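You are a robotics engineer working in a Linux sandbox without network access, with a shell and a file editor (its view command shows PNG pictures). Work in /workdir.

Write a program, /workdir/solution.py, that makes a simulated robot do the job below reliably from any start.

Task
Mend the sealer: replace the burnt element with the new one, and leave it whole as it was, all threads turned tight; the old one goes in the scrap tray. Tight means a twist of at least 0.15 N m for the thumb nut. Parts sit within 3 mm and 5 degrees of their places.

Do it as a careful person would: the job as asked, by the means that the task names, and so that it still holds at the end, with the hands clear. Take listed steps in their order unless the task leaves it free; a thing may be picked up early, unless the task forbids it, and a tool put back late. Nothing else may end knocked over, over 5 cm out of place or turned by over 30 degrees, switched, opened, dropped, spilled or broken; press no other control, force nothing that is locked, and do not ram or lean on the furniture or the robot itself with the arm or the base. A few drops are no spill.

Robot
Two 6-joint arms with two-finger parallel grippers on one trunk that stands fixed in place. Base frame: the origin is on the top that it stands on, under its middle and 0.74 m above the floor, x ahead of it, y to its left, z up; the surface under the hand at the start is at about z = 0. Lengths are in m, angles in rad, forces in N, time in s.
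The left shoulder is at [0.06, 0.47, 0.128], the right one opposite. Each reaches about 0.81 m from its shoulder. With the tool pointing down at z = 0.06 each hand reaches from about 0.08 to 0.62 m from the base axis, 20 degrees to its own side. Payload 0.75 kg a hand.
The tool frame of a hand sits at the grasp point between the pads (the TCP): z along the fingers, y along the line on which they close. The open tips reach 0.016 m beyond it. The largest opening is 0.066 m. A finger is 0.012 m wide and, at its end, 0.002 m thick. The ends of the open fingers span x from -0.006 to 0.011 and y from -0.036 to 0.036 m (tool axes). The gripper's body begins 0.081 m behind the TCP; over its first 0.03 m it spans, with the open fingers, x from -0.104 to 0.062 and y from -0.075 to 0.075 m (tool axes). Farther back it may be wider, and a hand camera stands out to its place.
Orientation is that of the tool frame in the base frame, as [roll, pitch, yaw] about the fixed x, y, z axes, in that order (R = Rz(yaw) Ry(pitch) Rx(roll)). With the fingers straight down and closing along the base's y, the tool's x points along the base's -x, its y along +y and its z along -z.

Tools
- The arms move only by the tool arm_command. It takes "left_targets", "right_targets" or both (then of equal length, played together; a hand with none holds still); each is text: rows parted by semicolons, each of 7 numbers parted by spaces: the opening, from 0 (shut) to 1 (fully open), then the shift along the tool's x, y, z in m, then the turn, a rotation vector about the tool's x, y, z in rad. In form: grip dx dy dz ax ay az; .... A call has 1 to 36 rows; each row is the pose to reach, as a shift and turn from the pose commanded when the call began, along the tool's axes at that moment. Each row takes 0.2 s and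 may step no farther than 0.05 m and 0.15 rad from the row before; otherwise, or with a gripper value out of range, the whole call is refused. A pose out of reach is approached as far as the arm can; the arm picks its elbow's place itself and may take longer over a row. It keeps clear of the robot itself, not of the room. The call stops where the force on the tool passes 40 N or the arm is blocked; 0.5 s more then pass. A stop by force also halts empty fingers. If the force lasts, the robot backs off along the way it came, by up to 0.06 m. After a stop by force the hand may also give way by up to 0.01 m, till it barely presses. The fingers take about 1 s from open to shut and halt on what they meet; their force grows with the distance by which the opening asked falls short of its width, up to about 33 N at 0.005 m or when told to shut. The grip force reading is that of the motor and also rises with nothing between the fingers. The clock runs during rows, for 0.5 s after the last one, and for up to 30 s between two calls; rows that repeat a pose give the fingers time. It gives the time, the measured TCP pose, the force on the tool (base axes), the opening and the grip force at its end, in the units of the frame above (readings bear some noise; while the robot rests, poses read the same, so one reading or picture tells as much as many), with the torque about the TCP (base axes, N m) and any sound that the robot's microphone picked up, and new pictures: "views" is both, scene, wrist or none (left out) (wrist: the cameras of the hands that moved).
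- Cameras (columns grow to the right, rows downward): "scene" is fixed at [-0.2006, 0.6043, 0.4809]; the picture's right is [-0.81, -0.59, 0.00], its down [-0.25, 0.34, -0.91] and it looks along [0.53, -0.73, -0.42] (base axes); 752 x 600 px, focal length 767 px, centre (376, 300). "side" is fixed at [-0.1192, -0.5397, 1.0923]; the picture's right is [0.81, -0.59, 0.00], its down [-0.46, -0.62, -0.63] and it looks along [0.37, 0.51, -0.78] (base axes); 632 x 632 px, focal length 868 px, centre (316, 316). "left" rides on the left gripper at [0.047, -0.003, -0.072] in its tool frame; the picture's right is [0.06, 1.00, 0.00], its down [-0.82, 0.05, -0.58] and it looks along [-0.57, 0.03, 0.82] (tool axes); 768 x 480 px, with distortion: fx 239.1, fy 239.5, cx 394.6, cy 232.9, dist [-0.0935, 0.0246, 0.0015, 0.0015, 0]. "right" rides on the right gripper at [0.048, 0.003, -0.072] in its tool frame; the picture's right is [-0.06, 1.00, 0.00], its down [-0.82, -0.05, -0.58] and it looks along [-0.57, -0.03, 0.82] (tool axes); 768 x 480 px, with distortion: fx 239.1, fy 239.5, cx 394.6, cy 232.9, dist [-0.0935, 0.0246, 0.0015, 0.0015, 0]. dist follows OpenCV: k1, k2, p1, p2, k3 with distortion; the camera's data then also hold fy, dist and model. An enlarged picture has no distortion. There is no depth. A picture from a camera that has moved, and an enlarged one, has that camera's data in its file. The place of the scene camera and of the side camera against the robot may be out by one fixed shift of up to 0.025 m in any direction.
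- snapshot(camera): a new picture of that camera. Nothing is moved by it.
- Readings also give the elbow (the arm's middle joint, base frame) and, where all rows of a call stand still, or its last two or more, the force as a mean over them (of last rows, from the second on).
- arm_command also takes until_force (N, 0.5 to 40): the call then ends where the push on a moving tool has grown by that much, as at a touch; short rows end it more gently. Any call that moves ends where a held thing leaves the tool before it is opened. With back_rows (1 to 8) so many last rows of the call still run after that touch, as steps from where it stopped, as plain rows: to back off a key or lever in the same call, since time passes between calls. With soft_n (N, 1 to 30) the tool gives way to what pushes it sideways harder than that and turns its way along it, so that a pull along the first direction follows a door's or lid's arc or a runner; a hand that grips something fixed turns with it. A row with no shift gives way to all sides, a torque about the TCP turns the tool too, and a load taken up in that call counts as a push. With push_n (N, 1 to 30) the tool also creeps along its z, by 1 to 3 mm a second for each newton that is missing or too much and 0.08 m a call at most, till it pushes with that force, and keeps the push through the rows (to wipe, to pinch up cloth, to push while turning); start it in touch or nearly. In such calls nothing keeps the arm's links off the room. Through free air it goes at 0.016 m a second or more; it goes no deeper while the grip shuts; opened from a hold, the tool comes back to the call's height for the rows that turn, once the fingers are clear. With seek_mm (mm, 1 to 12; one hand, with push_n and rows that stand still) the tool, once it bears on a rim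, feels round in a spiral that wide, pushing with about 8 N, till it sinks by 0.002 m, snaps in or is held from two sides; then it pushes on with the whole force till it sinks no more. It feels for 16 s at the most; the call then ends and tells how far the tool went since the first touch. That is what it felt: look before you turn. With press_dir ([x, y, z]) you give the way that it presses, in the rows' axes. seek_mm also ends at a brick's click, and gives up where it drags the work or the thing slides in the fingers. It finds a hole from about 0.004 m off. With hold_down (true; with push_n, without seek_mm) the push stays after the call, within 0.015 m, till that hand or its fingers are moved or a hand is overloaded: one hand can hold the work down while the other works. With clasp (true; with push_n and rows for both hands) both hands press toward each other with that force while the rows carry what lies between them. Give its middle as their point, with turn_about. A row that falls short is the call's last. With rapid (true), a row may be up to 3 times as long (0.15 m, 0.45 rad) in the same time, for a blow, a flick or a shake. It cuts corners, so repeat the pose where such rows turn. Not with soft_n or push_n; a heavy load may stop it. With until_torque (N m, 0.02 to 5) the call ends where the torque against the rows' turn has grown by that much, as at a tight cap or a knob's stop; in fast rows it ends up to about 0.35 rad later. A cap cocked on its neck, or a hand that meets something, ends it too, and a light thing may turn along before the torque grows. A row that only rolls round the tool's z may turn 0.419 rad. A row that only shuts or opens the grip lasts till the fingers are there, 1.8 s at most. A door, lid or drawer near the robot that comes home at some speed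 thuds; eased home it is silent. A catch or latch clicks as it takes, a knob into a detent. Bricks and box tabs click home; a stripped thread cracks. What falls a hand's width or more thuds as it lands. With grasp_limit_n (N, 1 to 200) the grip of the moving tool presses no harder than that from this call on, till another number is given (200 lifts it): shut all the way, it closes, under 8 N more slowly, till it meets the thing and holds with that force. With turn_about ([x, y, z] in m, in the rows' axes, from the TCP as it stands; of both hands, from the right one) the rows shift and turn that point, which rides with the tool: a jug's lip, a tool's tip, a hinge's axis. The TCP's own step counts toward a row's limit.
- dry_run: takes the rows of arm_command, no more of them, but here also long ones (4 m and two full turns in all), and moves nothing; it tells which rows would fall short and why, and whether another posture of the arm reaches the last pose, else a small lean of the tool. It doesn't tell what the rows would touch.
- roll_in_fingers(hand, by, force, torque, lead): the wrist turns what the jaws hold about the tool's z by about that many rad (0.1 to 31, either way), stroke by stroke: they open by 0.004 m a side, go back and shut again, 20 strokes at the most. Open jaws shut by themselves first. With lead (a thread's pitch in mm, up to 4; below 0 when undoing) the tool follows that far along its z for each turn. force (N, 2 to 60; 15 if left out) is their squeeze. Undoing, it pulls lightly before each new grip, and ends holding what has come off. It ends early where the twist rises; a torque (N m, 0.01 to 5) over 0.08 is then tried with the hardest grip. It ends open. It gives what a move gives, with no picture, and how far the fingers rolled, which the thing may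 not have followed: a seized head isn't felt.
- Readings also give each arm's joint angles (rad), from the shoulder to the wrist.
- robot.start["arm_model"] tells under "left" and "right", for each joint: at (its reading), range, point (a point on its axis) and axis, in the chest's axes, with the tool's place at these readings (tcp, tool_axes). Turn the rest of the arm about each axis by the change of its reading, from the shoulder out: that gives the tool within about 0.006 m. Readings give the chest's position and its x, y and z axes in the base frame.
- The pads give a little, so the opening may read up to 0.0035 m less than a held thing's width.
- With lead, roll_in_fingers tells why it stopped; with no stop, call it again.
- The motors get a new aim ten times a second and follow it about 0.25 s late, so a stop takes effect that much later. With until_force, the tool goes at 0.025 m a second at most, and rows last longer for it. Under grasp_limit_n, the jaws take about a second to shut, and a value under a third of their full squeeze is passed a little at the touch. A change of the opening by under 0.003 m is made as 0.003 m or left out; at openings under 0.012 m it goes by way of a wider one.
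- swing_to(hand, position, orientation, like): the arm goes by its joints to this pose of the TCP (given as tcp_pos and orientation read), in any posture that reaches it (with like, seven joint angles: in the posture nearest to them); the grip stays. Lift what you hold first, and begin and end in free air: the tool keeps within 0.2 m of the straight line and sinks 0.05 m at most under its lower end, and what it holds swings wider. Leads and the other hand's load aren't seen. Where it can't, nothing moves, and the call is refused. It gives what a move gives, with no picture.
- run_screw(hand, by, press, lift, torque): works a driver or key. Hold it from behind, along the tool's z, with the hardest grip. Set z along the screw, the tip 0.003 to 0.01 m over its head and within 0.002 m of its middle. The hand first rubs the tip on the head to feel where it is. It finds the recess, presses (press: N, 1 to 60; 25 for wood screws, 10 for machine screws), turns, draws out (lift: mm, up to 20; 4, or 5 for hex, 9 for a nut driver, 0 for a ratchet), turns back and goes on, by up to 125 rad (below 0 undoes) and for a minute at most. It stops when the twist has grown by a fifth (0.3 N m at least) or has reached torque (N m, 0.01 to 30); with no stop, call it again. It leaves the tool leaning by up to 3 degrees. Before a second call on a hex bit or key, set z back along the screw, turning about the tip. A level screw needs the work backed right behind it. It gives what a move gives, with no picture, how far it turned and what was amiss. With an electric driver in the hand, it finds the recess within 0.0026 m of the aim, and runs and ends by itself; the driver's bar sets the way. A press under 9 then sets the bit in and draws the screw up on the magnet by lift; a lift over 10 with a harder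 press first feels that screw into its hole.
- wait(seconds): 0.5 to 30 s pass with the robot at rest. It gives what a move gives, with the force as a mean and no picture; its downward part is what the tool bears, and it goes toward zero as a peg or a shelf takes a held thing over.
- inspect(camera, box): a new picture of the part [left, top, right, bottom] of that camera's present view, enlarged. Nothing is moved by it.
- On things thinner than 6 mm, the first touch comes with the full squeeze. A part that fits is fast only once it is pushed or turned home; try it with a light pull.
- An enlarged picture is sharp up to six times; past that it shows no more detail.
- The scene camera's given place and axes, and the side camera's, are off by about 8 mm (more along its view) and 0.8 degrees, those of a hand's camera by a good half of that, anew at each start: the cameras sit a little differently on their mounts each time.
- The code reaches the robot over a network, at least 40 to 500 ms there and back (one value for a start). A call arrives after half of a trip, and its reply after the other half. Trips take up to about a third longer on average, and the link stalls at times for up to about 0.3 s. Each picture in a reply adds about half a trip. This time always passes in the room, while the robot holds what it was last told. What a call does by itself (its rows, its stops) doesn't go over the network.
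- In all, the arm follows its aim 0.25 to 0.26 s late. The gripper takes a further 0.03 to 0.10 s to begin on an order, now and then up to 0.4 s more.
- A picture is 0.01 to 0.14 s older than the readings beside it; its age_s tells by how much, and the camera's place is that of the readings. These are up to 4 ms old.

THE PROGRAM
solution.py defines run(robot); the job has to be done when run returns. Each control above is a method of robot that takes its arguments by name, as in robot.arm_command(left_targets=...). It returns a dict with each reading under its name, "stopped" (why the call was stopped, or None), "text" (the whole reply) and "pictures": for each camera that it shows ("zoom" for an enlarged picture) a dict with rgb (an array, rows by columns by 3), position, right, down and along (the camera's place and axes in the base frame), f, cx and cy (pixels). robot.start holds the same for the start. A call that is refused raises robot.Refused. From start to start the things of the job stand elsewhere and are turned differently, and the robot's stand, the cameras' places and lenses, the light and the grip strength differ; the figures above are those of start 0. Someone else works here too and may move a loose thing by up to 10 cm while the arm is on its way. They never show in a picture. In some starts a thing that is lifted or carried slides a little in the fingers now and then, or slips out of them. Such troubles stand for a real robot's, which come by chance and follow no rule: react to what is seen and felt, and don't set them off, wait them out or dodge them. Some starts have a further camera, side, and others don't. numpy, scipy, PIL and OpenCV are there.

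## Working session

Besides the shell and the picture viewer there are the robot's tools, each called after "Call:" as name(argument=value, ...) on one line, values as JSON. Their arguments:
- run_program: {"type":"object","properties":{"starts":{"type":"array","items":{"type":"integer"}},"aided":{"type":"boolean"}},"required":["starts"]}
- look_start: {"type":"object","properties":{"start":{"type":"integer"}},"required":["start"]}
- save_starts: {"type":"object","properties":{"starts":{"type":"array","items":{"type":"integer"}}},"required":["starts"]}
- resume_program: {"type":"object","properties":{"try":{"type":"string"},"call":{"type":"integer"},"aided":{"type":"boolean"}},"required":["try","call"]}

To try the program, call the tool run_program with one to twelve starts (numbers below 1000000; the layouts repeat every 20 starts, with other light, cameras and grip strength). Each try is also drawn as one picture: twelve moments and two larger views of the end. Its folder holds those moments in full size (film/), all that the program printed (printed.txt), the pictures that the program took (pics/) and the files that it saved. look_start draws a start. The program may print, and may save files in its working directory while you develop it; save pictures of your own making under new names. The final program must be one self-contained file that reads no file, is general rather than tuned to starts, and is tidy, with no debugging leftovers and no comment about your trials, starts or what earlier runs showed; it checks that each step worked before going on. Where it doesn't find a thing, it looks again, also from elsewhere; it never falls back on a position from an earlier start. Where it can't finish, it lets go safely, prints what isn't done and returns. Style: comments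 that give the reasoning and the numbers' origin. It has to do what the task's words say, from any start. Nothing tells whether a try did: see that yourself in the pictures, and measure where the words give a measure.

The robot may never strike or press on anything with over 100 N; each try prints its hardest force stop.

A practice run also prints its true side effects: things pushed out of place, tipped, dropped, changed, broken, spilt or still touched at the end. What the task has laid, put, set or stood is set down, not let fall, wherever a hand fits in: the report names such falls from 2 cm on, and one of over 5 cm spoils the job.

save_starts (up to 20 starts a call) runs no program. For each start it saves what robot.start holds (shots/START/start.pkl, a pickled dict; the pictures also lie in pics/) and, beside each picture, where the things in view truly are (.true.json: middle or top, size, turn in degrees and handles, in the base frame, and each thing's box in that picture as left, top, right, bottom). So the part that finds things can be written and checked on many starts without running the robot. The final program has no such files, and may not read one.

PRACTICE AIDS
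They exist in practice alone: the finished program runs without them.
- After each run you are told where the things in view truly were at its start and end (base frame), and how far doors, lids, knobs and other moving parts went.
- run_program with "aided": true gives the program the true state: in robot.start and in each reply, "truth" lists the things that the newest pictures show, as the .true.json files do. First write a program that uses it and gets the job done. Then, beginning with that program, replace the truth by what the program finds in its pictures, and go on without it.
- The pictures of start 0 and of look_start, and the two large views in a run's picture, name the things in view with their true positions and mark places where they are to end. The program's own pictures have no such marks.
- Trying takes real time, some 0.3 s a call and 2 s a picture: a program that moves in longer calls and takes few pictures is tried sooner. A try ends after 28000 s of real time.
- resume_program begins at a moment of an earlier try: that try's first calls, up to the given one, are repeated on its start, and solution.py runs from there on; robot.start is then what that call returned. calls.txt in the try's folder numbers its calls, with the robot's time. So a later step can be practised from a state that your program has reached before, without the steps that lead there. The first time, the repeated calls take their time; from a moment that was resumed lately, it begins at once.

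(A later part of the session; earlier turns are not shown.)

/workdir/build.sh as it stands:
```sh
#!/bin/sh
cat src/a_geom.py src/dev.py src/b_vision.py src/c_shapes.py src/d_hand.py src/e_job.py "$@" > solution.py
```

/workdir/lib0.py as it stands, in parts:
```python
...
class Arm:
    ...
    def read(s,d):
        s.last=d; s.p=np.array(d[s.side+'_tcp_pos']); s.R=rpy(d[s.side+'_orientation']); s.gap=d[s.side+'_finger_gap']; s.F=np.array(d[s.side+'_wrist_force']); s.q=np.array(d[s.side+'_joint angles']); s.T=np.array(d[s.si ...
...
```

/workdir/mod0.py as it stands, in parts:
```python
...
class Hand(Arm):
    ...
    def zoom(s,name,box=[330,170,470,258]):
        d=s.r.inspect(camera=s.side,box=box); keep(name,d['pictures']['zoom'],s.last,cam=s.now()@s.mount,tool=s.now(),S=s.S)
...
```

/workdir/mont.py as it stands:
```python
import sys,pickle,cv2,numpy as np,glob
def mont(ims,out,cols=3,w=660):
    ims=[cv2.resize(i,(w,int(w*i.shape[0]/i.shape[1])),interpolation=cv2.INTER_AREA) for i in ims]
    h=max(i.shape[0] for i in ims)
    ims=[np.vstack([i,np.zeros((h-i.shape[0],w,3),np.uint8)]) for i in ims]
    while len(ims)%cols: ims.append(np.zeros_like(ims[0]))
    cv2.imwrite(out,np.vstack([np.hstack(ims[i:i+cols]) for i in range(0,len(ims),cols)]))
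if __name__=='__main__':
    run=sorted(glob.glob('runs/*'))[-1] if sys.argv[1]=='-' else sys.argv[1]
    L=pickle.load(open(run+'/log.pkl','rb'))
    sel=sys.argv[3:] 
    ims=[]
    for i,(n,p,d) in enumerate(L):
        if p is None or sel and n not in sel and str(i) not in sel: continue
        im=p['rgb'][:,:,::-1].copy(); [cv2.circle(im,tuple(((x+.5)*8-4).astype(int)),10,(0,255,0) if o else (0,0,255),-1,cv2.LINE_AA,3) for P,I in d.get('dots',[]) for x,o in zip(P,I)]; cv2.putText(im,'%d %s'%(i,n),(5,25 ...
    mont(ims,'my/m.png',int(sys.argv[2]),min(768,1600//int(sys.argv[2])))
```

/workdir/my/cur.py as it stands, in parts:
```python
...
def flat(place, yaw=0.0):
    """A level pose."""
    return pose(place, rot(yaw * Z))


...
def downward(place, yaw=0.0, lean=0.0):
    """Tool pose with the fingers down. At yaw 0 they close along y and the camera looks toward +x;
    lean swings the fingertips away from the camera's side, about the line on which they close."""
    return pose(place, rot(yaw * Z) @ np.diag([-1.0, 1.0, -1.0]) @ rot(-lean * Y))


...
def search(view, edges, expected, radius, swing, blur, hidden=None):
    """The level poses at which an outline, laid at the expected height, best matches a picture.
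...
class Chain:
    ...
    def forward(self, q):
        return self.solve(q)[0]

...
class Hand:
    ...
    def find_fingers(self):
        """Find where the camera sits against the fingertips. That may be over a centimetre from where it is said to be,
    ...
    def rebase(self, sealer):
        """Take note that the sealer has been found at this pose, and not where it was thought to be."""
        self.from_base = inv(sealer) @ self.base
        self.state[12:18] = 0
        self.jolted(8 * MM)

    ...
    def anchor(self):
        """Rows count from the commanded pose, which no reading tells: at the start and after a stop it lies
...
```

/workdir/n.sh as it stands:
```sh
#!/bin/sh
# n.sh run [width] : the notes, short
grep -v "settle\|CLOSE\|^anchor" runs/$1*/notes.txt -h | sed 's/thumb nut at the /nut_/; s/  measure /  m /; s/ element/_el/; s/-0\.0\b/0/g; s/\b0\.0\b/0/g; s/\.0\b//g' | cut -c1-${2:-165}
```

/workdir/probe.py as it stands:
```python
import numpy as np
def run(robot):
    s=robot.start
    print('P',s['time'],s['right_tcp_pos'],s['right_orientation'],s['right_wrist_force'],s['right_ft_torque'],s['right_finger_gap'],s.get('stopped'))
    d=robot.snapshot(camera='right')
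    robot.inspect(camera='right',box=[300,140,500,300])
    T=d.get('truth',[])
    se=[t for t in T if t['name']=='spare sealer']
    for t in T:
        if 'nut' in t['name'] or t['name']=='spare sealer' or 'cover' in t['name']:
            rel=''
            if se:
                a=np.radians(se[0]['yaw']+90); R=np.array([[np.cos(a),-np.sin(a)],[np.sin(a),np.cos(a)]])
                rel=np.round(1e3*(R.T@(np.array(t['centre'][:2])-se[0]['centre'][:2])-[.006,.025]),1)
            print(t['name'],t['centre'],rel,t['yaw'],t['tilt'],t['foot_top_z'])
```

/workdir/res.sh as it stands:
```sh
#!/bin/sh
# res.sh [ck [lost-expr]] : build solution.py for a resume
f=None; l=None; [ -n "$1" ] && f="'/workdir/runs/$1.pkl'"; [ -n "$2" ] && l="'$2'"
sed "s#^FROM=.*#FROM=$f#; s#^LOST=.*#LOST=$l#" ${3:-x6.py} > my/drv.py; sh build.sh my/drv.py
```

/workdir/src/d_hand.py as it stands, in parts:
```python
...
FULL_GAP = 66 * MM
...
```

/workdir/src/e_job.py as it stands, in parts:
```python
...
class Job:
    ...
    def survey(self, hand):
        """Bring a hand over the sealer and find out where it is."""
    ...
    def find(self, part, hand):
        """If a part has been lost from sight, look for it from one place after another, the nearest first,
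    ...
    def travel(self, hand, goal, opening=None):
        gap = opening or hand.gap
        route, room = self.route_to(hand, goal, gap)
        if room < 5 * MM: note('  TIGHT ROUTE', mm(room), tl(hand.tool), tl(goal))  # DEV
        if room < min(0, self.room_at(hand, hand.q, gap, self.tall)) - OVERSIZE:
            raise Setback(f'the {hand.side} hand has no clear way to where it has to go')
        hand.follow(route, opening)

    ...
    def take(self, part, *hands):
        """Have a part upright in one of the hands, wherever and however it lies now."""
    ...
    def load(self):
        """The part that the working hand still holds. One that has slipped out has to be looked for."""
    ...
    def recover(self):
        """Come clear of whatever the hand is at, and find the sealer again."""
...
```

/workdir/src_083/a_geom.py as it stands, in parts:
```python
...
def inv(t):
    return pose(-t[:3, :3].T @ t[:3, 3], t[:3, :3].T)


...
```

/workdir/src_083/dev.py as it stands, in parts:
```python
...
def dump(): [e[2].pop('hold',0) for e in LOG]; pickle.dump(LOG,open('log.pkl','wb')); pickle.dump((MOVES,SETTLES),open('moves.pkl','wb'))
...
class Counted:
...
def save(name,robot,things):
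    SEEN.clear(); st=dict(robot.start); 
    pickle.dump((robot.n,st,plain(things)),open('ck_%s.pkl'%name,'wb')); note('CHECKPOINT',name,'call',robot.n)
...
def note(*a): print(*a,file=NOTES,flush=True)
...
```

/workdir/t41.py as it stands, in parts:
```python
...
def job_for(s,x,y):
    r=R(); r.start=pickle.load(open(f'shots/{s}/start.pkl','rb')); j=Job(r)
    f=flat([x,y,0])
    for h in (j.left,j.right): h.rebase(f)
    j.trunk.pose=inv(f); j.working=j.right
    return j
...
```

Call:
run_program(starts=[529,557], aided=true)

```text
start 529: the program ran to its end; ended at 842 s after 508 calls; force stops 0; side effects: none; picture: runs/084_start529/film.png
truly, at the start (base frame, m): new element middle [0.372, -0.149, 0.021], turned -84.0 degrees; element cover middle [0.228, -0.065, 0.067], turned -90.0 degrees; thumb nut middle [0.213, 0.005, 0.07], turned -90.0 degrees; thumb nut middle [0.213, -0.135, 0.07], turned -90.0 degrees; burnt element middle [0.247, -0.065, 0.069], turned -90.0 degrees; scrap top [0.277, 0.175, 0.004], turned -90.0 degrees; spare sealer arm middle [0.247, -0.35, 0.25], turned to 125.0 degrees (shut 0.0, open 125.0); spare sealer middle [0.241, -0.09, 0.056], turned -90.0 degrees; leaflet middle [0.531, -0.06, 0.133], turned -94.0 degrees; scrap tray middle [0.277, 0.175, 0.013], turned -90.0 degrees; element rest middle [0.372, -0.149, 0.008], turned -84.0 degrees; refill bottle middle [0.362, 0.465, 0.07], turned -121.0 degrees; bottle cap middle [0.187, 0.405, 0.011], turned 90.0 degrees; refill bottle middle [0.277, 0.465, 0.07], turned -168.0 degrees
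truly, at the end (base frame, m): new element middle [0.244, -0.066, 0.069], turned -89.0 degrees; element cover middle [0.227, -0.065, 0.067], turned -89.0 degrees; thumb nut middle [0.21, 0.004, 0.07], turned -128.0 degrees; thumb nut middle [0.212, -0.136, 0.07], turned -101.0 degrees; burnt element middle [0.28, 0.175, 0.009], turned 0.0 degrees; scrap top [0.277, 0.175, 0.004], turned -90.0 degrees; spare sealer arm middle [0.249, -0.351, 0.25], turned to 125.0 degrees (shut 0.0, open 125.0); spare sealer middle [0.239, -0.091, 0.056], turned -89.0 degrees; bottle cap middle [0.187, 0.405, 0.011], turned 90.0 degrees; scrap tray middle [0.277, 0.175, 0.013], turned -90.0 degrees; refill bottle middle [0.277, 0.465, 0.07], turned -168.0 degrees; bottle cap middle [0.187, 0.465, 0.011], turned 90.0 degrees; element rest middle [0.372, -0.148, 0.008], turned -84.0 degrees; bottle cap middle [0.187, 0.525, 0.011], turned 90.0 degrees; refill bottle middle [0.362, 0.465, 0.07], turned -121.0 degrees; refill bottle middle [0.277, 0.55, 0.07], turned 98.0 degrees
truly, parts that move: spare sealer arm turns from 0 (shut) to 125 (open) degrees: 125 at the start, 125 to 125 on the way, 125 at the end
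DONE

start 557: the program ran to its end; ended at 979 s after 619 calls; force stops 0; side effects: none; picture: runs/084_start557/film.png
truly, at the start (base frame, m): new element middle [0.336, -0.011, 0.021], turned -86.0 degrees; element cover middle [0.228, -0.065, 0.067], turned -90.0 degrees; thumb nut middle [0.213, 0.005, 0.07], turned -90.0 degrees; thumb nut middle [0.213, -0.135, 0.07], turned -90.0 degrees; burnt element middle [0.247, -0.065, 0.069], turned -90.0 degrees; scrap top [0.277, 0.175, 0.004], turned -90.0 degrees; spare sealer arm middle [0.247, -0.35, 0.25], turned to 125.0 degrees (shut 0.0, open 125.0); scrap tray middle [0.277, 0.175, 0.013], turned -90.0 degrees; element rest middle [0.336, -0.011, 0.008], turned -86.0 degrees; spare sealer middle [0.241, -0.09, 0.056], turned -90.0 degrees; leaflet middle [0.528, -0.137, 0.133], turned -85.0 degrees; refill bottle middle [0.362, 0.465, 0.07], turned -121.0 degrees; bottle cap middle [0.187, 0.405, 0.011], turned 90.0 degrees; refill bottle middle [0.277, 0.465, 0.07], turned -168.0 degrees; bottle cap middle [0.187, 0.465, 0.011], turned 90.0 degrees
truly, at the end (base frame, m): new element middle [0.247, -0.065, 0.069], turned -90.0 degrees; element cover middle [0.229, -0.065, 0.067], turned -90.0 degrees; thumb nut middle [0.213, 0.005, 0.07], turned -142.0 degrees; thumb nut middle [0.213, -0.135, 0.07], turned -119.0 degrees; burnt element middle [0.279, 0.17, 0.009], turned 0.0 degrees; scrap top [0.277, 0.168, 0.004], turned -89.0 degrees; spare sealer arm middle [0.247, -0.35, 0.25], turned to 125.0 degrees (shut 0.0, open 125.0); spare sealer middle [0.241, -0.09, 0.056], turned -90.0 degrees; bottle cap middle [0.187, 0.405, 0.011], turned 90.0 degrees; scrap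 tray middle [0.277, 0.168, 0.013], turned -89.0 degrees; refill bottle middle [0.277, 0.465, 0.07], turned -168.0 degrees; bottle cap middle [0.187, 0.465, 0.011], turned 90.0 degrees; refill bottle middle [0.362, 0.465, 0.07], turned -121.0 degrees; bottle cap middle [0.187, 0.525, 0.011], turned 90.0 degrees; refill bottle middle [0.277, 0.55, 0.07], turned 98.0 degrees; element rest middle [0.336, -0.011, 0.008], turned -86.0 degrees
truly, parts that move: spare sealer arm turns from 0 (shut) to 125 (open) degrees: 125 at the start, 125 to 125 on the way, 125 at the end
DONE
```

```bash
cd /workdir && for s in 529 557; do echo == $s; grep -h "DETOUR\|TIGHT\|over seat\|pull:" runs/084_start$s/notes.txt | cut -c1-120; done; ./n.sh 084_start557 150 | awk '/screw the nut_front/{p=1} /stroke twist/{if(p==1)p=0} p' | tail -42; ./n.sh 084_start557 | grep "aim\|mounted\|MOUNTED"
```

```text
== 529
  pull: rose [-0.3 0.7 0.7] [ -0.8   1.5 -18.4]
  pull: rose [-0.1 0.4 0.5] [  0.3   3.2 -18.8]
  pull: rose [0.0 1.1 2.3] [ 1.7  6.8 -7.1]
  over seat [11.8] [ 4.   5.2 -3.3]
  pull: rose [-2.4 0.2 0.5] [ -2.1   2.2 -11.4]
  pull: rose [0.2 -0.4 1.7] [-1.7 -1.1 -6.4]
  over seat [9.6] [ 0.5  3.9 -5.4]
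== 557
  pull: rose [0.2 0.4 0.5] [  1.4   3.3 -12.2]
  pull: rose [-0.2 -0.5 1.4] [ 0.5  2.6 -4.2]
  over seat [10.6] [ 2.3  6.4 -2.2]
  pull: rose [0.4 -0.0 3.2] [ 0.7  2.5 -5.2]
  over seat [10.4] [ 0.5  3.  -5.2]
===== screw the nut_front back on pic 76
grasp right 2 [0] [0] 1 [14 15]
look 76 r 0.00 0 moved [0 0 0] [-165.7 -146.5 66.3][0 -0.1] gap 43.2 
  m nut_front 1.00 96 [-164.8 -145.5 18.2][0 0 81]  moved [0.4 0.2 0.7]  TRUE [-165 -145] top 18 yaw 22 tilt 0
look 77 r 0.00 0 moved [0 0 0] [-163.9 -146.7 42.8][0.2 0.2] gap 43.2 
  m nut_front 1.00 96 [-164.9 -145.8 18.1][0 0 81.6]  moved [-0.1 -0.1 0.1]  TRUE [-165 -145] top 18 yaw 22 tilt 0
look 78 r 0.00 0 moved [0 0 0] [-164.6 -149.9 20.8][0.2 0.1] gap 43.2 
  m nut_front 0.97 93 [-165 -146.1 18.1][0 0 81.7]  moved [-0.1 -0.2 0.1]  TRUE [-165 -145] top 18 yaw 22 tilt 0
  grasp off by [-0.6 -0.3 0.4][1.1 -0.4 0]
  gap [24.9]
look 79 r 0.00 0 moved [0 0 0] [-165.4 -146.9 48.9][0 0.9] gap 24.9 
  m nut_front 1.00 69 [-165.1 -146.9 46.2][0.4 -1.3 141.2]  moved [0.3 -0.1 0.2] held [-0.3 -0.1 0.2][-0.1 0 -0.3] TRUE [-165 -146] top 47 yaw 22 tilt
look 80 r 0.91 60 moved [-0.6 -0.1 1.5] [-33.6 70.1 137][0 0.3] gap 24.9 
  m cover 0.94 73 [-0.8 -1.3 76.9][0 -0.1 -0.2]  moved [-0.6 -0.5 0.1]  TRUE [-19 -1] top 77 yaw 0 tilt 0
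look 81 r 0.88 127 moved [0.1 0.2 0.1] [-33.3 70.3 137.2][-0.1 0.2] gap 24.9 
  m nut_front 0.96 65 [-33.3 70.1 134.1][0.4 -0.2 75.5]  moved [0 0.2 -0.3] held [-0.1 -0.1 0][0 -0.1 0.3] TRUE [-33 70] top 135 yaw -45 tilt 0
look 82 r 0.99 101 moved [0.3 0 -0.2] [-33 70.2 100.1][0.2 0.3] gap 24.9 
  m nut_front 0.82 56 [-33 70 97][0 -0.2 74.5]  moved [0 -0.1 0] held [-0.2 -0.1 -0.1][0 0.2 -0.3] TRUE [-32 70] top 97 yaw -45 tilt 0
look 83 r 0.99 101 moved [-0.1 0.1 -0.1] [-33.7 70.5 100][0 0.5] gap 24.9 
  m nut_front 0.79 54 [-33.7 70.4 96.8][0.3 -0.2 78.2]  moved [0 0.1 -0.1] held [-0.1 -0.1 -0.2][0 0.1 -0.2] TRUE [-33 70] top 97 yaw -41 tilt 0
  aim [0.2 -0.1 0][-0.1 0.5 78.2] hover [6.8]
look 84 r 0.95 95 moved [0.2 -0.1 0] [-33.9 70.3 91.9][-0.2 -0.3] gap 24.9 
  m nut_front 1.00 68 [-33.8 70.1 88.9][-0.2 0.4 78.2]  moved [0 -0.1 0.2] held [-0.2 -0.1 0][0 0.1 -0.1] TRUE [-33 70] top 89 yaw -41 tilt 1
  NOT MOUNTED [3.4] [-2.4 -4.7  5. ]
look 85 r 0.81 54 moved [-0.5 -0.1 0] [-33.9 69.5 134.4][0 0.2] gap 24.9 
  m cover 0.94 72 [-0.9 -0.9 76.9][0 -0.1 -0.3]  moved [-0.1 0.4 -0.1]  TRUE [-19 -1] top 77 yaw 0 tilt 0
look 86 r 0.90 129 moved [0 0.1 0.2] [-33.8 69.6 134.6][-0.1 0.2] gap 24.9 
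  m nut_front 0.90 61 [-33.8 68.8 132.4][0.6 -0.3 75.1]  moved [0 -0.6 0.8] held [-0.8 -0.2 0.8][0.2 -0.4 0.3] TRUE [-34 69] top 133 yaw -45 tilt 2
look 87 r 0.97 99 moved [0.3 -0.1 -0.1] [-33.1 71.1 98.3][0.2 0.1] gap 24.9 
  m nut_front 0.76 52 [-33.1 70.2 96.2][0.3 -0.3 74.7]  moved [0 0 0] held [-0.8 -0.3 0.8][0.2 -0.2 -0.1] TRUE [-33 70] top 96 yaw -45 tilt 2
look 88 r 0.99 102 moved [-0.2 0.1 -0.1] [-33.9 71.2 97.5][0 0.1] gap 24.9 
  m nut_front 0.79 54 [-33.8 70.4 95.3][0.4 -0.3 76.5]  moved [0 0 -0.1] held [-0.8 -0.3 0.8][0.2 -0.3 -0.1] TRUE [-33 71] top 96 yaw -43 tilt 2
  aim [0.1 0 0][0 0.3 76.5] hover [5.3]
look 89 r 0.95 98 moved [0.3 0 0] [-34.3 70.8 87.6][-0.3 -1] gap 24.9 
  m nut_front 1.00 68 [-34.4 70.3 85.1][-0.5 0.7 77]  moved [-0.1 0.4 -0.3] held [-0.4 -0.1 0.4][-0.1 -0.2 0.4] TRUE [-34 70] top 85 yaw -43 tilt 0
  mounted [-0.4] [-2.4 -5.4  6.5]
  roll 3.1 gap 24.9 [0.1 -0.4 -0.5] [-2.2 -6.3  4.5]
  aim [0.8 -0.7 -0.5][1.1 0.1 -0.2] hover [7.9]
  NOT MOUNTED [7.7] [-4.9 13.   2.8]
  aim [-0.2 0.3 -0.5][0.2 0.1 -0.1] hover [7.9]
  mounted [0] [-5.  13.7  2.3]
  aim [-0.2 -0.1 -0.3][0.6 0.1 -0.3] hover [6]
  mounted [0.5] [-1.8 -1.3  4.4]
  aim [0.2 -0.1 0][-0.1 0.5 78.2] hover [6.8]
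  NOT MOUNTED [3.4] [-2.4 -4.7  5. ]
  aim [0.1 0 0][0 0.3 76.5] hover [5.3]
  mounted [-0.4] [-2.4 -5.4  6.5]
  aim [-0.4 0.9 0][-2.1 -0.3 76.5] hover [6.8]
  mounted [1.3] [-3.5 -4.3  7.8]
```

```bash
cd /workdir && cat > t50.py <<'E'
import glob,re,collections
S=collections.Counter(); rows=[]
for f in sorted(glob.glob('runs/0[4-9]*/notes.txt')+glob.glob('runs/1*/notes.txt')):
    L=open(f).read().split('\n'); step=''; seq=''
    for i,l in enumerate(L):
        if l.startswith('====='): step=l
        if l.startswith('  aim') and 'nut' in step:
            aim=re.findall(r'\[([^\]]*)\]',l)
            nx=[x for x in L[i+1:i+6] if 'ounted' in x or 'MOUNTED' in x]
            if not nx: continue
            ok='NOT' not in nx[0]; m=next((x for x in L[i+1:i+5] if 'measure' in x),'')
            S[(step.split()[6],ok)]+=1
            if not ok:
                pv=next(x for x in L[i-1::-1] if 'measure' in x or 'MISS' in x)
                print(f[5:17],step.split()[6],'aim',aim[0],'|',aim[1],'after',re.findall(r'\[([^\]]*)\]',m)[:1],m[m.find('TRUE'):],nx[0][13:])
print(S)
E
python t50.py
```

```text
040_start1/n the aim 0.2 0.1 0.0 | -0.0 -0.4 85.0 after ['-33.6 70.6 90.1'] TRUE [-33.0 71.0] top 90 yaw 236 tilt 0  [4.6] [ -6.1 -14.7   4.4]
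040_start3/n the aim 0.2 0.4 0.1 | -0.3 -0.6 75.3 after ['-33.4 70.6 90.2'] TRUE [-33.0 71.0] top 90 yaw -70 tilt 1  [4.7] [ -5.2 -14.9   3.6]
042_start8/n the aim 0.5 0.0 0.0 | -0.0 -0.3 73.5 after ['-33.4 -69.4 91.3'] TRUE [-33.0 -69.0] top 90 yaw -17 tilt 1  [5.8] [-3.1 -4.7 13.4]
074_start634 the aim 0.3 0.4 -0.0 | -0.1 -0.5 74.1 after ['-33.8 71.4 90.2'] TRUE [-33.0 72.0] top 90 yaw 15 tilt 1  [4.7] [ -5.9 -14.    4.3]
084_start557 the aim 0.2 -0.1 0.0 | -0.1 0.5 78.2 after ['-33.8 70.1 88.9'] TRUE [-33.0 70.0] top 89 yaw -41 tilt 1  [3.4] [-2.4 -4.7  5. ]
Counter({('the', True): 32, ('the', False): 5})
```

```bash
cd /workdir && cat > t51.py <<'E'
import glob,re,collections,sys
for f in sorted(glob.glob(sys.argv[1] if len(sys.argv)>1 else 'runs/0[4-9]*/notes.txt')):
    L=open(f).read().split('\n'); step=''
    for i,l in enumerate(L):
        if l.startswith('====='): step=l
        if l.startswith('  aim') and 'nut' in step:
            aim=re.findall(r'\[([^\]]*)\]',l)
            nx=[x for x in L[i+1:i+6] if 'ounted' in x or 'MOUNTED' in x]
            if not nx: continue
            ok='NOT' not in nx[0]; m=next((x for x in L[i+1:i+5] if 'measure' in x),'')
            pv=next(x for x in L[i-1::-1] if 'measure' in x or 'MISS' in x)
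            g=lambda s:' '.join((re.findall(r'\[([^\]]*)\]',s) or ['?'])[0].split()[:2])
            t=lambda s:g(s[s.find('TRUE'):]).replace('.0','') if 'TRUE' in s else ''
            print(f[5:17].replace('start',''),'F' if 'front' in step else 'H','ok ' if ok else 'NOT','aim',' '.join(aim[0].split()[:2]),'| hover',g(pv),'T',t(pv),'| after',g(m),'T',t(m))
E
python t51.py
```

```text
040_0/n F ok  aim 0.3 0.1 | hover -33.5 70.5 T -33 70 | after -34.4 69.8 T -34 70
040_0/n H ok  aim -0.1 -0.0 | hover -33.9 -69.6 T -34 -70 | after -34.0 -69.8 T -34 -70
040_1/n F NOT aim 0.2 0.1 | hover -33.7 70.4 T -33 71 | after -33.6 70.6 T -33 71
040_1/n F ok  aim -0.2 0.2 | hover -34.1 70.6 T -34 71 | after -34.7 69.2 T -34 70
040_1/n H ok  aim -0.0 0.0 | hover -33.7 -69.4 T -33 -69 | after -34.2 -69.8 T -34 -70
040_3/n F NOT aim 0.2 0.4 | hover -33.7 70.8 T -33 71 | after -33.4 70.6 T -33 71
040_3/n F ok  aim 0.2 -0.4 | hover -33.6 70.1 T -33 70 | after -34.4 70.3 T -34 70
040_3/n H ok  aim -0.1 -0.1 | hover -33.8 -69.6 T -34 -69 | after -34.1 -70.3 T -34 -70
040_5/n F ok  aim 0.4 1.8 | hover -33.6 71.0 T -34 71 | after -34.0 69.2 T -34 70
040_5/n H ok  aim -0.1 -0.2 | hover -33.7 -69.7 T -34 -69 | after -34.0 -70.4 T -34 -70
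040_6/n F ok  aim -0.4 -0.2 | hover -34.2 70.3 T -34 71 | after -34.4 69.7 T -34 70
040_6/n H ok  aim -0.3 0.3 | hover -34.0 -69.2 T -34 -69 | after -34.1 -70.1 T -34 -70
042_17/ F ok  aim 0.1 0.5 | hover -33.6 70.6 T -33 70 | after -34.3 70.9 T -34 70
042_17/ H ok  aim -0.1 -0.3 | hover -33.9 -69.6 T -33 -70 | after -34.0 -70.2 T -33 -70
042_18/ F ok  aim 0.1 -0.3 | hover -33.7 70.2 T -33.4 69.5 | after -34.3 69.6 T -34.4 69.5
042_18/ H ok  aim -0.1 0.4 | hover -34.0 -69.5 T -33.8 -69.5 | after -34.0 -69.9 T -34.8 -70.5
042_19/ F ok  aim 0.1 -0.3 | hover -33.8 70.1 T -34 70 | after -34.1 69.8 T -34 70
042_19/ H ok  aim 0.1 0.1 | hover -33.7 -69.4 T -34 -69 | after -34.0 -70.3 T -34 -70
042_7/n F ok  aim 0.4 0.2 | hover -33.5 70.7 T -32.3 70.5 | after -34.2 70.1 T -33.4 69.5
042_7/n H ok  aim 0.1 0.4 | hover -33.6 -69.1 T -32.8 -68.5 | after -34.0 -70.3 T -33.8 -70.5
042_8/n F ok  aim 0.1 -0.0 | hover -33.8 70.3 T -34 70 | after -34.1 69.9 T -35 70
042_8/n H NOT aim 0.5 0.0 | hover -33.2 -69.5 T -33 -69 | after -33.4 -69.4 T -33 -69
042_8/n H ok  aim 0.0 -0.2 | hover -33.7 -69.8 T -33 -69 | after -34.1 -70.6 T -34 -70
069_17/ F ok  aim -0.2 -0.1 | hover -34.1 70.4 T -34 70 | after -34.3 70.2 T -34 70
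069_17/ H ok  aim 0.0 -0.3 | hover -33.8 -69.7 T -33 -70 | after -33.9 -70.0 T -33 -70
069_249 F ok  aim -0.3 0.3 | hover -34.2 70.8 T -34 69 | after -34.3 70.1 T -34 70
069_249 H ok  aim -0.3 0.0 | hover -34.0 -69.3 T -34 -69 | after -34.0 -70.3 T -34 -70
074_500 F ok  aim 0.2 -0.1 | hover -33.7 70.2 T -34 70 | after -34.1 69.5 T -34 70
074_500 H ok  aim 0.3 0.3 | hover -33.5 -69.3 T -34 -69 | after -33.8 -70.5 T -34 -70
074_634 F NOT aim 0.3 0.4 | hover -33.6 70.7 T -33 71 | after -33.8 71.4 T -33 72
074_634 F ok  aim 0.1 0.4 | hover -33.8 70.8 T -33 71 | after -34.5 69.4 T -34 70
074_634 H ok  aim -0.2 0.2 | hover -34.0 -69.2 T -34 -69 | after -34.2 -70.1 T -34 -70
084_529 F ok  aim 0.1 -0.1 | hover -33.8 70.4 T -32.3 71.5 | after -34.4 68.7 T -33.3 70.5
084_529 H ok  aim 0.1 -0.2 | hover -33.7 -69.6 T -33.8 -68.5 | after -34.0 -70.4 T -33.8 -69.5
084_557 F NOT aim 0.2 -0.1 | hover -33.7 70.4 T -33 70 | after -33.8 70.1 T -33 70
084_557 F ok  aim 0.1 0.0 | hover -33.8 70.4 T -33 71 | after -34.4 70.3 T -34 70
084_557 H ok  aim -0.4 0.9 | hover -33.8 -69.3 T -34 -70 | after -33.8 -70.5 T -34 -70
```

```bash
cd /workdir && cp probe.py solution.py
```

```text
(no output)
```

Call:
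resume_program(try="073_start557", call=498, aided=true)

```text
start 557: the program ran to its end; ended at 786 s after 2 calls; force stops 0; side effects: sp nut0 is still touched; picture: runs/085_start557/film.png
truly, at the start (base frame, m): new element middle [0.336, -0.011, 0.021], turned -86.0 degrees; element cover middle [0.228, -0.065, 0.067], turned -90.0 degrees; thumb nut middle [0.213, 0.005, 0.07], turned -90.0 degrees; thumb nut middle [0.213, -0.135, 0.07], turned -90.0 degrees; burnt element middle [0.247, -0.065, 0.069], turned -90.0 degrees; scrap top [0.277, 0.175, 0.004], turned -90.0 degrees; spare sealer arm middle [0.247, -0.35, 0.25], turned to 125.0 degrees (shut 0.0, open 125.0); scrap tray middle [0.277, 0.175, 0.013], turned -90.0 degrees; element rest middle [0.336, -0.011, 0.008], turned -86.0 degrees; spare sealer middle [0.241, -0.09, 0.056], turned -90.0 degrees; leaflet middle [0.528, -0.137, 0.133], turned -85.0 degrees; refill bottle middle [0.362, 0.465, 0.07], turned -121.0 degrees; bottle cap middle [0.187, 0.405, 0.011], turned 90.0 degrees; refill bottle middle [0.277, 0.465, 0.07], turned -168.0 degrees; bottle cap middle [0.187, 0.465, 0.011], turned 90.0 degrees
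truly, at the end (base frame, m): new element middle [0.246, -0.065, 0.069], turned -89.0 degrees; element cover middle [0.226, -0.067, 0.067], turned -90.0 degrees; thumb nut middle [0.211, 0.0, 0.082], turned -68.0 degrees; thumb nut middle [0.129, -0.207, 0.009], turned -22.0 degrees; burnt element middle [0.278, 0.176, 0.009], turned 0.0 degrees; scrap top [0.277, 0.175, 0.004], turned -90.0 degrees; spare sealer middle [0.239, -0.091, 0.056], turned -89.0 degrees; element rest middle [0.337, -0.011, 0.008], turned -86.0 degrees; scrap tray middle [0.277, 0.175, 0.013], turned -90.0 degrees; bottle cap middle [0.187, 0.405, 0.011], turned 90.0 degrees; bottle cap middle [0.187, 0.465, 0.011], turned 90.0 degrees; refill bottle middle [0.277, 0.465, 0.07], turned -168.0 degrees; leaflet middle [0.528, -0.137, 0.133], turned -85.0 degrees; bottle cap middle [0.187, 0.525, 0.011], turned 90.0 degrees; refill bottle middle [0.362, 0.465, 0.07], turned -121.0 degrees; refill bottle middle [0.277, 0.55, 0.07], turned 98.0 degrees
truly, parts that move: spare sealer arm turns from 0 (shut) to 125 (open) degrees: 125 at the start, 125 to 125 on the way, 125 at the end
P 785.1 [0.2092, -0.0007, 0.1] [3.082, 0.038, -1.608] [-1.2, -1.8, 7.8] [-0.14, 0.0, 0.02] 0.0231 None
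element cover [0.226, -0.067, 0.067] [-18.6  -0.8] -90.0 0 [0.058, 0.077]
thumb nut [0.211, 0.0, 0.082] [-32.4  66.5] -68.0 8 [0.07, 0.093]
thumb nut [0.129, -0.207, 0.009] [-118.  -139.1] -22.0 0 [0.0, 0.018]
spare sealer [0.239, -0.091, 0.056] [ -6. -25.] -89.0 0 [0.0, 0.112]
```

View /workdir/runs/085_start557/film.png

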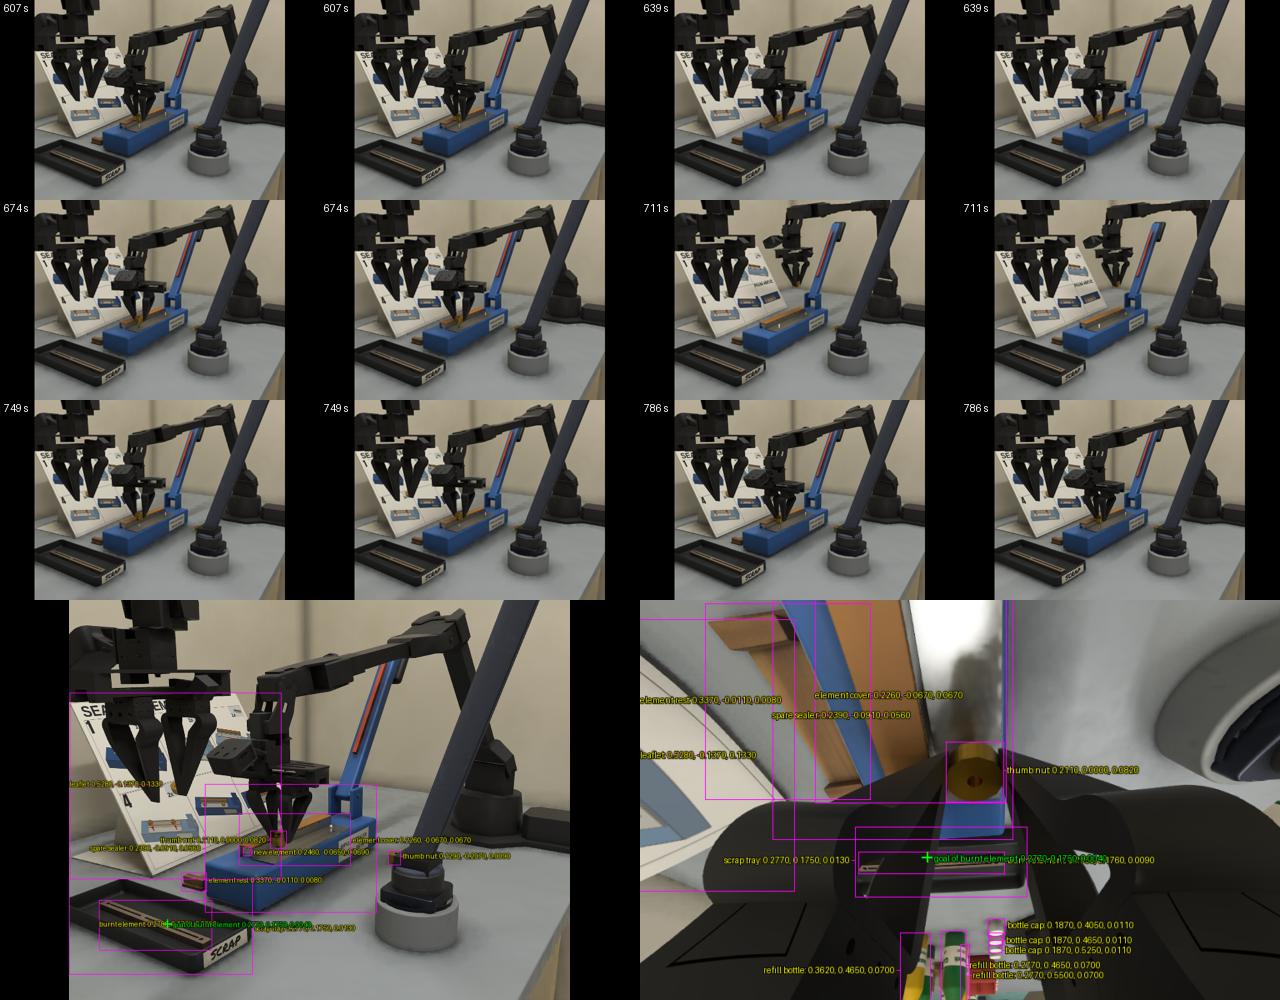

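```bash
cd /workdir && ls runs/085_start557/pics; python - <<'E'
from PIL import Image
import glob
a=Image.open(glob.glob('runs/085_start557/pics/*zoom.png')[0]); b=Image.open(glob.glob('runs/085_start557/pics/*right.png')[0])
m=Image.new('RGB',(1536,480)); m.paste(a,(0,0)); m.paste(b,(768,0)); m.save('my/m.png')
E
```

```text
550_right.json
550_right.png
551_right.json
551_right.png
552_zoom.json
552_zoom.png
```

View /workdir/my/m.png

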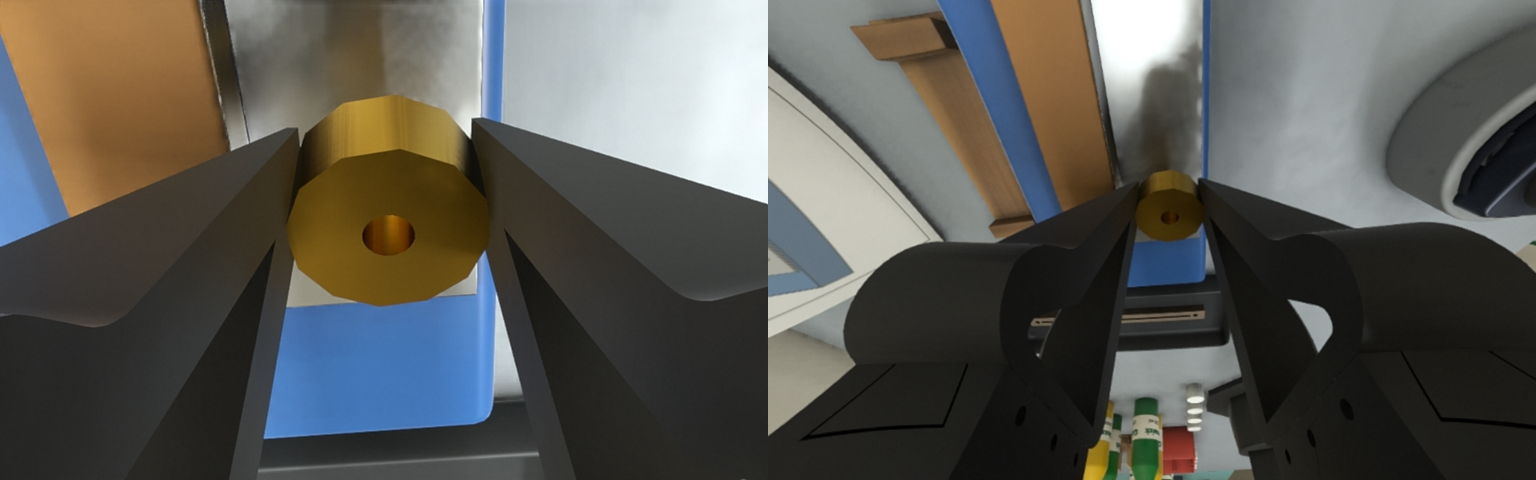

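```bash
cd /workdir && python final.py >/dev/null; cat > t52.py <<'E'
import glob,re,sys,numpy as np
for f in sorted(glob.glob(sys.argv[1] if len(sys.argv)>1 else 'runs/0[4-9]*/notes.txt')):
    L=open(f).read().split('\n'); step=''; gap=0; out={}
    for i,l in enumerate(L):
        if l.startswith('====='): step=l
        if l.startswith('look'): gap=float(re.search(r'gap ([\d.]+)',l).group(1))
        if 'measure thumb' in l and 'held' in l and 'screw' in step:
            m=re.search(r'held \[([^\]]*)\]\[([^\]]*)\]',l); v=np.array((m.group(1)+' '+m.group(2)).split(),float)
            t=re.search(r'tilt (\d+)',l)
            out.setdefault(step[:35],[]).append((*v,gap,float(t.group(1)) if t else -1))
    for k,v in out.items():
        v=np.array(v); big=abs(v[:,:3]).max()>1.6 or abs(v[:,3:5]).max()>1.5
        if big: print(f[5:17],k[-8:],'first',v[0,[0,2,3,4,6,7]],'max',v[abs(v[:,:3]).max(1).argmax()][[0,2,3,4,6,7]],'last',v[-1,[0,2,3,4,6,7]],len(v))
        else: print('%.1f'%v[:,6].min(),end=' ')
E
python t52.py; python - <<'E'
import pickle,sys
sys.argv=['x']
from t41 import *
LOG=pickle.load(open('runs/084_start557/log.pkl','rb')); j=job_for(557,.247,-.065)
d=LOG[84][2]; print(j.right.chain.forward(d['q'])[:3,3],d['tool'][:3,3])
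E
```

```text
25.1 23.2 040_start1/n t the fr first [ 0.6 -1.4 -0.1  0.2 25.   0. ] max [ 0.7 -1.8  0.   0.5 24.8  0. ] last [ 0.3 -1.4 -0.3 -0.  24.8  0. ] 12
23.2 23.2 23.1 040_start5/n t the fr first [ 1.8  0.6  0.2  0.6 23.   2. ] max [ 2.7 -0.5 -0.2  1.  23.   2. ] last [ 0.9  1.1 -0.1 -0.  23.   0. ] 9
25.0 25.0 23.1 042_start17/ t the fr first [ 1.8 -0.1 -0.   0.6 23.   0. ] max [ 1.9 -0.3 -0.1  0.6 23.   0. ] last [ 1.8 -0.4 -0.1  0.6 23.   2. ] 9
25.0 042_start18/ t the fr first [ 1.5 -0.4 -0.3  0.7 23.   1. ] max [ 1.7 -0.7 -0.   0.6 23.   1. ] last [ 1.  -0.2 -0.2  0.2 23.2  0. ] 6
23.0 042_start19/ t the fr first [ 1.1 -1.2  0.1  0.5 23.8  1. ] max [ 2.8 -3.3 -0.   0.9 23.5  0. ] last [ 2.8 -3.3 -0.   0.9 23.5  0. ] 6
23.5 25.0 042_start7/n t the hi first [ 1.5  0.2  0.   0.4 23.1  1. ] max [ 2.  -0.4 -0.1  0.7 23.1  1. ] last [ 1.9 -0.4 -0.2  0.5 23.1  0. ] 5
25.1 23.2 069_start17/ t the fr first [ 1.5 -0.4 -0.2  0.4 23.   1. ] max [ 1.7 -0.5  0.1  0.4 23.   0. ] last [ 1.7 -0.5  0.1  0.4 23.   0. ] 5
25.0 23.3 24.8 074_start500 t the fr first [ 1.9  0.2 -0.2  0.6 23.   2. ] max [ 2.1 -0.1 -0.2  0.4 23.   2. ] last [ 1.4  0.9 -0.2  0.2 23.   0. ] 6
23.0 23.4 23.1 084_start529 t the fr first [ 0.1 -0.3 -0.1 -0.1 24.4  1. ] max [ 2.8 -0.7  0.1  0.7 23.2  1. ] last [ 2.5 -0.3 -0.   0.6 23.2  0. ] 5
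084_start529 t the hi first [ 1.2  0.6 -0.   0.  24.1  1. ] max [ 2.1 -0.6 -0.2  0.4 23.8  0. ] last [ 2.1 -0.6 -0.2  0.4 23.8  0. ] 6
24.9 084_start557 t the hi first [ 1.4 -5.2 -0.1  0.7 23.1  0. ] max [ 2.5 -7.7 -0.4  1.6 23.1  2. ] last [ 1.5 -6.5  0.1  0.8 23.1  0. ] 9
[0.21139983 0.00489965 0.09680001] [-0.03411079  0.0703787   0.09194578]
```

```bash
cd /workdir && cat x12.py | head -60; cat > x17.py <<'E'

FROM=None
LOST=None
def run(robot):
    start,sx,sy,which=eval(LOST)
    now=robot.start; robot=Counted(robot); robot.start=pickle.load(open('/workdir/shots/%d/start.pkl'%start,'rb'))
    job=Job(robot); f=flat([sx,sy,0]); job.trunk.pose=inv(f); job.working=hand=job.right
    for h in (job.left,job.right): h.rebase(f); h.take(now); h.commanded=h.read
    job.burnt.seen=job.burnt.seated=False
    job.fresh.pose,job.fresh.seen,job.fresh.seated=job.fresh.seat,True,True
    for k,n in enumerate(job.nuts):
        n.pose,n.level,n.seated,n.tight=(n.seat,.079,True,True) if k>which else (n.aside,.018,False,False)
    nut=job.nuts[which]; nut.seen=False; nut.pose=nut.seat if which else nut.aside
    hand.idle_twists=[.05]
    hand.anchor(); job.travel(hand,downward([-.14,-.05,.2]),FULL_GAP); hand.find_fingers(); job.survey(hand)
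    try:
        for attempt in range(10):
            try:
                if attempt: job.recover()
                job.take(nut,hand,job.left); print('TAKEN',robot.n); break
            except (Setback,robot.Refused) as e:
                print('SETBACK',str(e)[:90],'call',robot.n); note('SETBACK',e,'call',robot.n)
    finally: dump()
E
./res.sh "" "557,.245,-.066,1" x17.py
```

```text
FROM=None
LOST=None
LAST=99
new_element_edges=burnt_element_edges=None
def shim(job,robot):
    if not hasattr(job,'rest'):
        new=Job(robot)
        for o,n in zip(job.loose,new.loose):
            n.__dict__.update({k:v for k,v in o.__dict__.items() if k in ('hand','held','first_held','lying','level','seen','seated','tight')})
        new.left,new.right,new.working=job.left,job.right,job.working
        job.__dict__=new.__dict__; job.trunk.pose=job.right.from_base
    if LOST:
        h=job.working; h.take(robot.wait(seconds=.5)); h.commanded,h.anchored,h.opening=h.read,False,0
        p=eval(LOST); p.seen=p.seated=False; p.level=None; job.recover()

WHAT='nut'
DROPS=[(-63,172,60,0,0),(-30,215,100,0,0)]
def run(robot):
    robot,(job,k)=load(FROM,robot); shim(job,robot); k+=(k>=2 and ('/040_' in FROM or '/042_' in FROM))
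    part=job.nuts[1]; hands=(job.right,job.left)
    def attempts(what,step):
        for attempt in range(4):
            try:
                if attempt: job.recover()
                step(); return True
            except (Setback,robot.Refused) as e:
                print('SETBACK',what,':',str(e)[:90],'call',robot.n); note('SETBACK',e,'call',robot.n)
    try:
        for n,d in enumerate(DROPS+[None]):
            note('===== take',n,'pic',len(LOG))
            if not attempts('take',lambda:job.take(part,*hands)): print('FAILED'); return
            print('held',part.lie,truth_of(robot,part),'call',robot.n)
            if d is None: break
            x,y,z,yaw,roll=d; h=part.hand
            job.set_down(h,part,flat([-.14,.07,.018])); h=job.use(job.left); part.way=Way(0); job.close_on(h,part); job.lift(h,part,.01); part.toppled=False
            goal=flat(np.array([x,y,z])*MM,yaw*DEG)@pose(axes=rot(roll*DEG*Y))
            try:
                job.travel(h,raised(part.tool_for(goal),max(0,.11-z*MM))); job.check(h,part); h.move(part.tool_for(goal),step=8*MM)
                h.grip(part.width+8*MM)
            except Setback as e: note('drop:',e)
            part.left_at(None); part.seen=False; part.dropped=True
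            h.take(robot.wait(seconds=1)); h.move(h.within_reach(h.tool@pose(-25*MM*Z))); job.recover()
            keep('scene',robot.snapshot(camera='scene')['pictures']['scene'],{})
            print('drop',d,truth_of(robot,part))
        if FINISH: print('finished',attempts('finish',job.steps()[k][1]))
    finally: dump()
FINISH=False
```

Call:
resume_program(try="073_start557", call=506, aided=true)

```text
start 557: the program ran to its end; ended at 868 s after 45 calls; force stops 0; side effects: sp nut0 is still touched; picture: runs/086_start557/film.png
truly, at the start (base frame, m): new element middle [0.336, -0.011, 0.021], turned -86.0 degrees; element cover middle [0.228, -0.065, 0.067], turned -90.0 degrees; thumb nut middle [0.213, 0.005, 0.07], turned -90.0 degrees; thumb nut middle [0.213, -0.135, 0.07], turned -90.0 degrees; burnt element middle [0.247, -0.065, 0.069], turned -90.0 degrees; scrap top [0.277, 0.175, 0.004], turned -90.0 degrees; spare sealer arm middle [0.247, -0.35, 0.25], turned to 125.0 degrees (shut 0.0, open 125.0); scrap tray middle [0.277, 0.175, 0.013], turned -90.0 degrees; element rest middle [0.336, -0.011, 0.008], turned -86.0 degrees; spare sealer middle [0.241, -0.09, 0.056], turned -90.0 degrees; leaflet middle [0.528, -0.137, 0.133], turned -85.0 degrees; refill bottle middle [0.362, 0.465, 0.07], turned -121.0 degrees; bottle cap middle [0.187, 0.405, 0.011], turned 90.0 degrees; refill bottle middle [0.277, 0.465, 0.07], turned -168.0 degrees; bottle cap middle [0.187, 0.465, 0.011], turned 90.0 degrees
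truly, at the end (base frame, m): new element middle [0.246, -0.065, 0.069], turned -89.0 degrees; element cover middle [0.226, -0.067, 0.067], turned -90.0 degrees; thumb nut middle [0.106, -0.08, 0.023], turned 149.0 degrees; thumb nut middle [0.129, -0.207, 0.009], turned -22.0 degrees; burnt element middle [0.278, 0.176, 0.009], turned 0.0 degrees; scrap top [0.277, 0.175, 0.004], turned -90.0 degrees; spare sealer middle [0.239, -0.091, 0.056], turned -89.0 degrees; element rest middle [0.337, -0.011, 0.008], turned -86.0 degrees; bottle cap middle [0.187, 0.405, 0.011], turned 90.0 degrees; scrap tray middle [0.277, 0.175, 0.013], turned -90.0 degrees; bottle cap middle [0.187, 0.465, 0.011], turned 90.0 degrees; refill bottle middle [0.277, 0.465, 0.07], turned -168.0 degrees; bottle cap middle [0.187, 0.525, 0.011], turned 90.0 degrees; refill bottle middle [0.362, 0.465, 0.07], turned -121.0 degrees; refill bottle middle [0.277, 0.55, 0.07], turned 98.0 degrees; spare sealer arm middle [0.248, -0.351, 0.25], turned to 125.0 degrees (shut 0.0, open 125.0)
truly, parts that move: spare sealer arm turns from 0 (shut) to 125 (open) degrees: 125 at the start, 125 to 125 on the way, 125 at the end
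TAKEN 45
```

```bash
cd /workdir && ./n.sh 086_start557 175 | grep -v "^    flat" | head -60; python mont.py runs/086_start557 3 2 3 4 5 6 7
```

```text
fingers right [2.1 3.5 0.2][-0.2 0.1 0.3] 0.99
sealer 0.86 285 [-8.4 1.9 3.7][1.6 1.2 -0.7]
look 0 r 0.85 284 moved [-4.5 5.7 -2.5] [-16.1 -36 182.9][1.3 -1.4] gap 66 SEALER AT (0.239, -0.091, -89, 0)
look 1 r 0.83 185 moved [-1.5 -0.5 -1.3] [-142.2 79.2 175.4][0.1 -0.1] gap 66 
  find nut_front upright [18] 0.77 33 [-224.4 71.2 11.9][-8.2 87.6 8.3] ASKEW TRUE [-44.7 50.7] top 90 yaw 85 tilt 90
  find nut_front upright [79] 1.00 89 [-43.3 41.1 69.7][89.3 -3.6 -3.5] ASKEW TRUE [-44.7 50.7] top 90 yaw 85 tilt 90
grasp right 0 [0] [-35] 0 [1.4 1.4]
look 2 r 0.75 228 moved [1.3 -1.7 -1.1] [-42.1 39.1 119][2.8 32.4] gap 42 
  m nut_front 0.90 70 [-45.6 44.4 68.8][91.7 -3.8 -3.7] ASKEW moved [-2.2 3.4 -1]  TRUE [-44.7 50.7] top 90 yaw 85 tilt 90
look 3 r 0.66 172 moved [0.1 -0.4 0.1] [-44.1 45.5 96.5][3.9 34.7] gap 42 
  m nut_front 0.97 76 [-45.3 44.5 70.1][91 -3.7 -3.6] ASKEW moved [0.2 0 1.4]  TRUE [-44.7 50.7] top 90 yaw 85 tilt 90
look 4 r 0.61 131 moved [-0.2 -0.2 0.2] [-46.1 44.4 77.3][2.9 33] gap 42 
  m nut_front 1.00 81 [-45.2 44.1 71][91.2 -3.7 -3.6] ASKEW moved [0.1 -0.3 0.9]  TRUE [-44.7 50.7] top 90 yaw 85 tilt 90
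  grasp off by [-0.4 0.5 0.6][-0.6 -0.2 0]
  gap [23.1]
look 5 r 0.65 141 moved [-0.5 0.1 -0.1] [-43.7 44.5 102.6][3.9 33.4] gap 23.1 
  m nut_front 1.00 51 [-43.3 45.7 95.6][92.7 -4.9 -3.7] ASKEW moved [0.5 0.7 -1] held [0.4 -1.1 -0.7][0.6 -0.5 0] TRUE [-42.7 51.7] top 116 yaw 85 tilt 91
spot [-140.1 -3.3 19.1][0.4 18.6 178.6] [7] trunk [-245.7 71.9 2][-0.3 -0.1 0]
look 6 r 0.78 137 moved [-0.6 0.1 -0.8] [-141 -10.7 128][0.4 40.1] gap 23.1 
  m nut_front 0.96 48 [-140.7 -3.9 125.5][-0.1 19.2 178.3] ASKEW moved [0.3 0.1 -0.1] held [0.2 -1.2 -0.8][0.4 -0.7 0] TRUE [-140.8 -9.6] top 129 yaw 246 tilt 9
look 7 r 1.00 4 moved [0 0 0] [-138.8 -11.2 50.6][0.1 40.2] gap 23.1 
  m nut_front 0.96 44 [-138.5 -4.5 48.2][1.7 18.5 178.5] ASKEW moved [0.1 -0.1 0.1] held [0 -1.1 -0.7][0 -1.5 0] TRUE [-137.8 -11.7] top 50 yaw 246 tilt 10
  set down [0.3 1.2 0.5][0.1 0.2 0.1] [-1.  -1.3  8.9]
look 8 r 0.90 205 moved [-0.6 1.5 1.1] [-126 -37.5 176.9][0 0.7] gap 66 
  find nut_front upright [18] 1.00 96 [-140.2 -13.1 18.7][0.1 0.1 1.1]  TRUE [-138.8 -13.7] top 18 yaw 246 tilt 0
grasp right -3 [0] [0] 1.5 [13.5 15]
look 9 r 0.55 76 moved [0 0 0] [-140.4 -12.4 66.5][-0.2 0] gap 42 
  m nut_front 1.00 96 [-139.9 -12.7 18.1][0 0 3.1]  moved [-0.2 0.8 0.7]  TRUE [-138.8 -13.7] top 18 yaw 246 tilt 0
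look 10 r 0.51 69 moved [0 0 0] [-140.3 -12.9 44.6][0 0] gap 42 
  m nut_front 1.00 96 [-140.1 -12.6 18.2][0 0 4.6]  moved [-0.3 0.2 0.4]  TRUE [-138.8 -13.7] top 18 yaw 246 tilt 0
look 11 r 0.51 38 moved [0 0 0] [-140.7 -14.1 21.4][0 -0.2] gap 42 
  m nut_front 1.00 96 [-140.3 -12.7 18.2][0 0 5.7]  moved [-0.2 0 0.2]  TRUE [-138.8 -13.7] top 18 yaw 246 tilt 0
  grasp off by [0.3 -0.8 0.4][-0.1 0 0]
  gap [23.1]
look 12 r 0.83 49 moved [3.5 0 0.7] [-136.3 -9.9 48][0 0.1] gap 23.1 
  m nut_front 1.00 68 [-136.5 -10.1 33.3][-0.2 0.9 -29.7]  moved [-0.2 -0.1 -11.7] held [-0.1 -0.2 -11.7][-0.4 0.8 -5.2] TRUE [-138.8 -11.7] top 32 yaw 238 tilt 0
```

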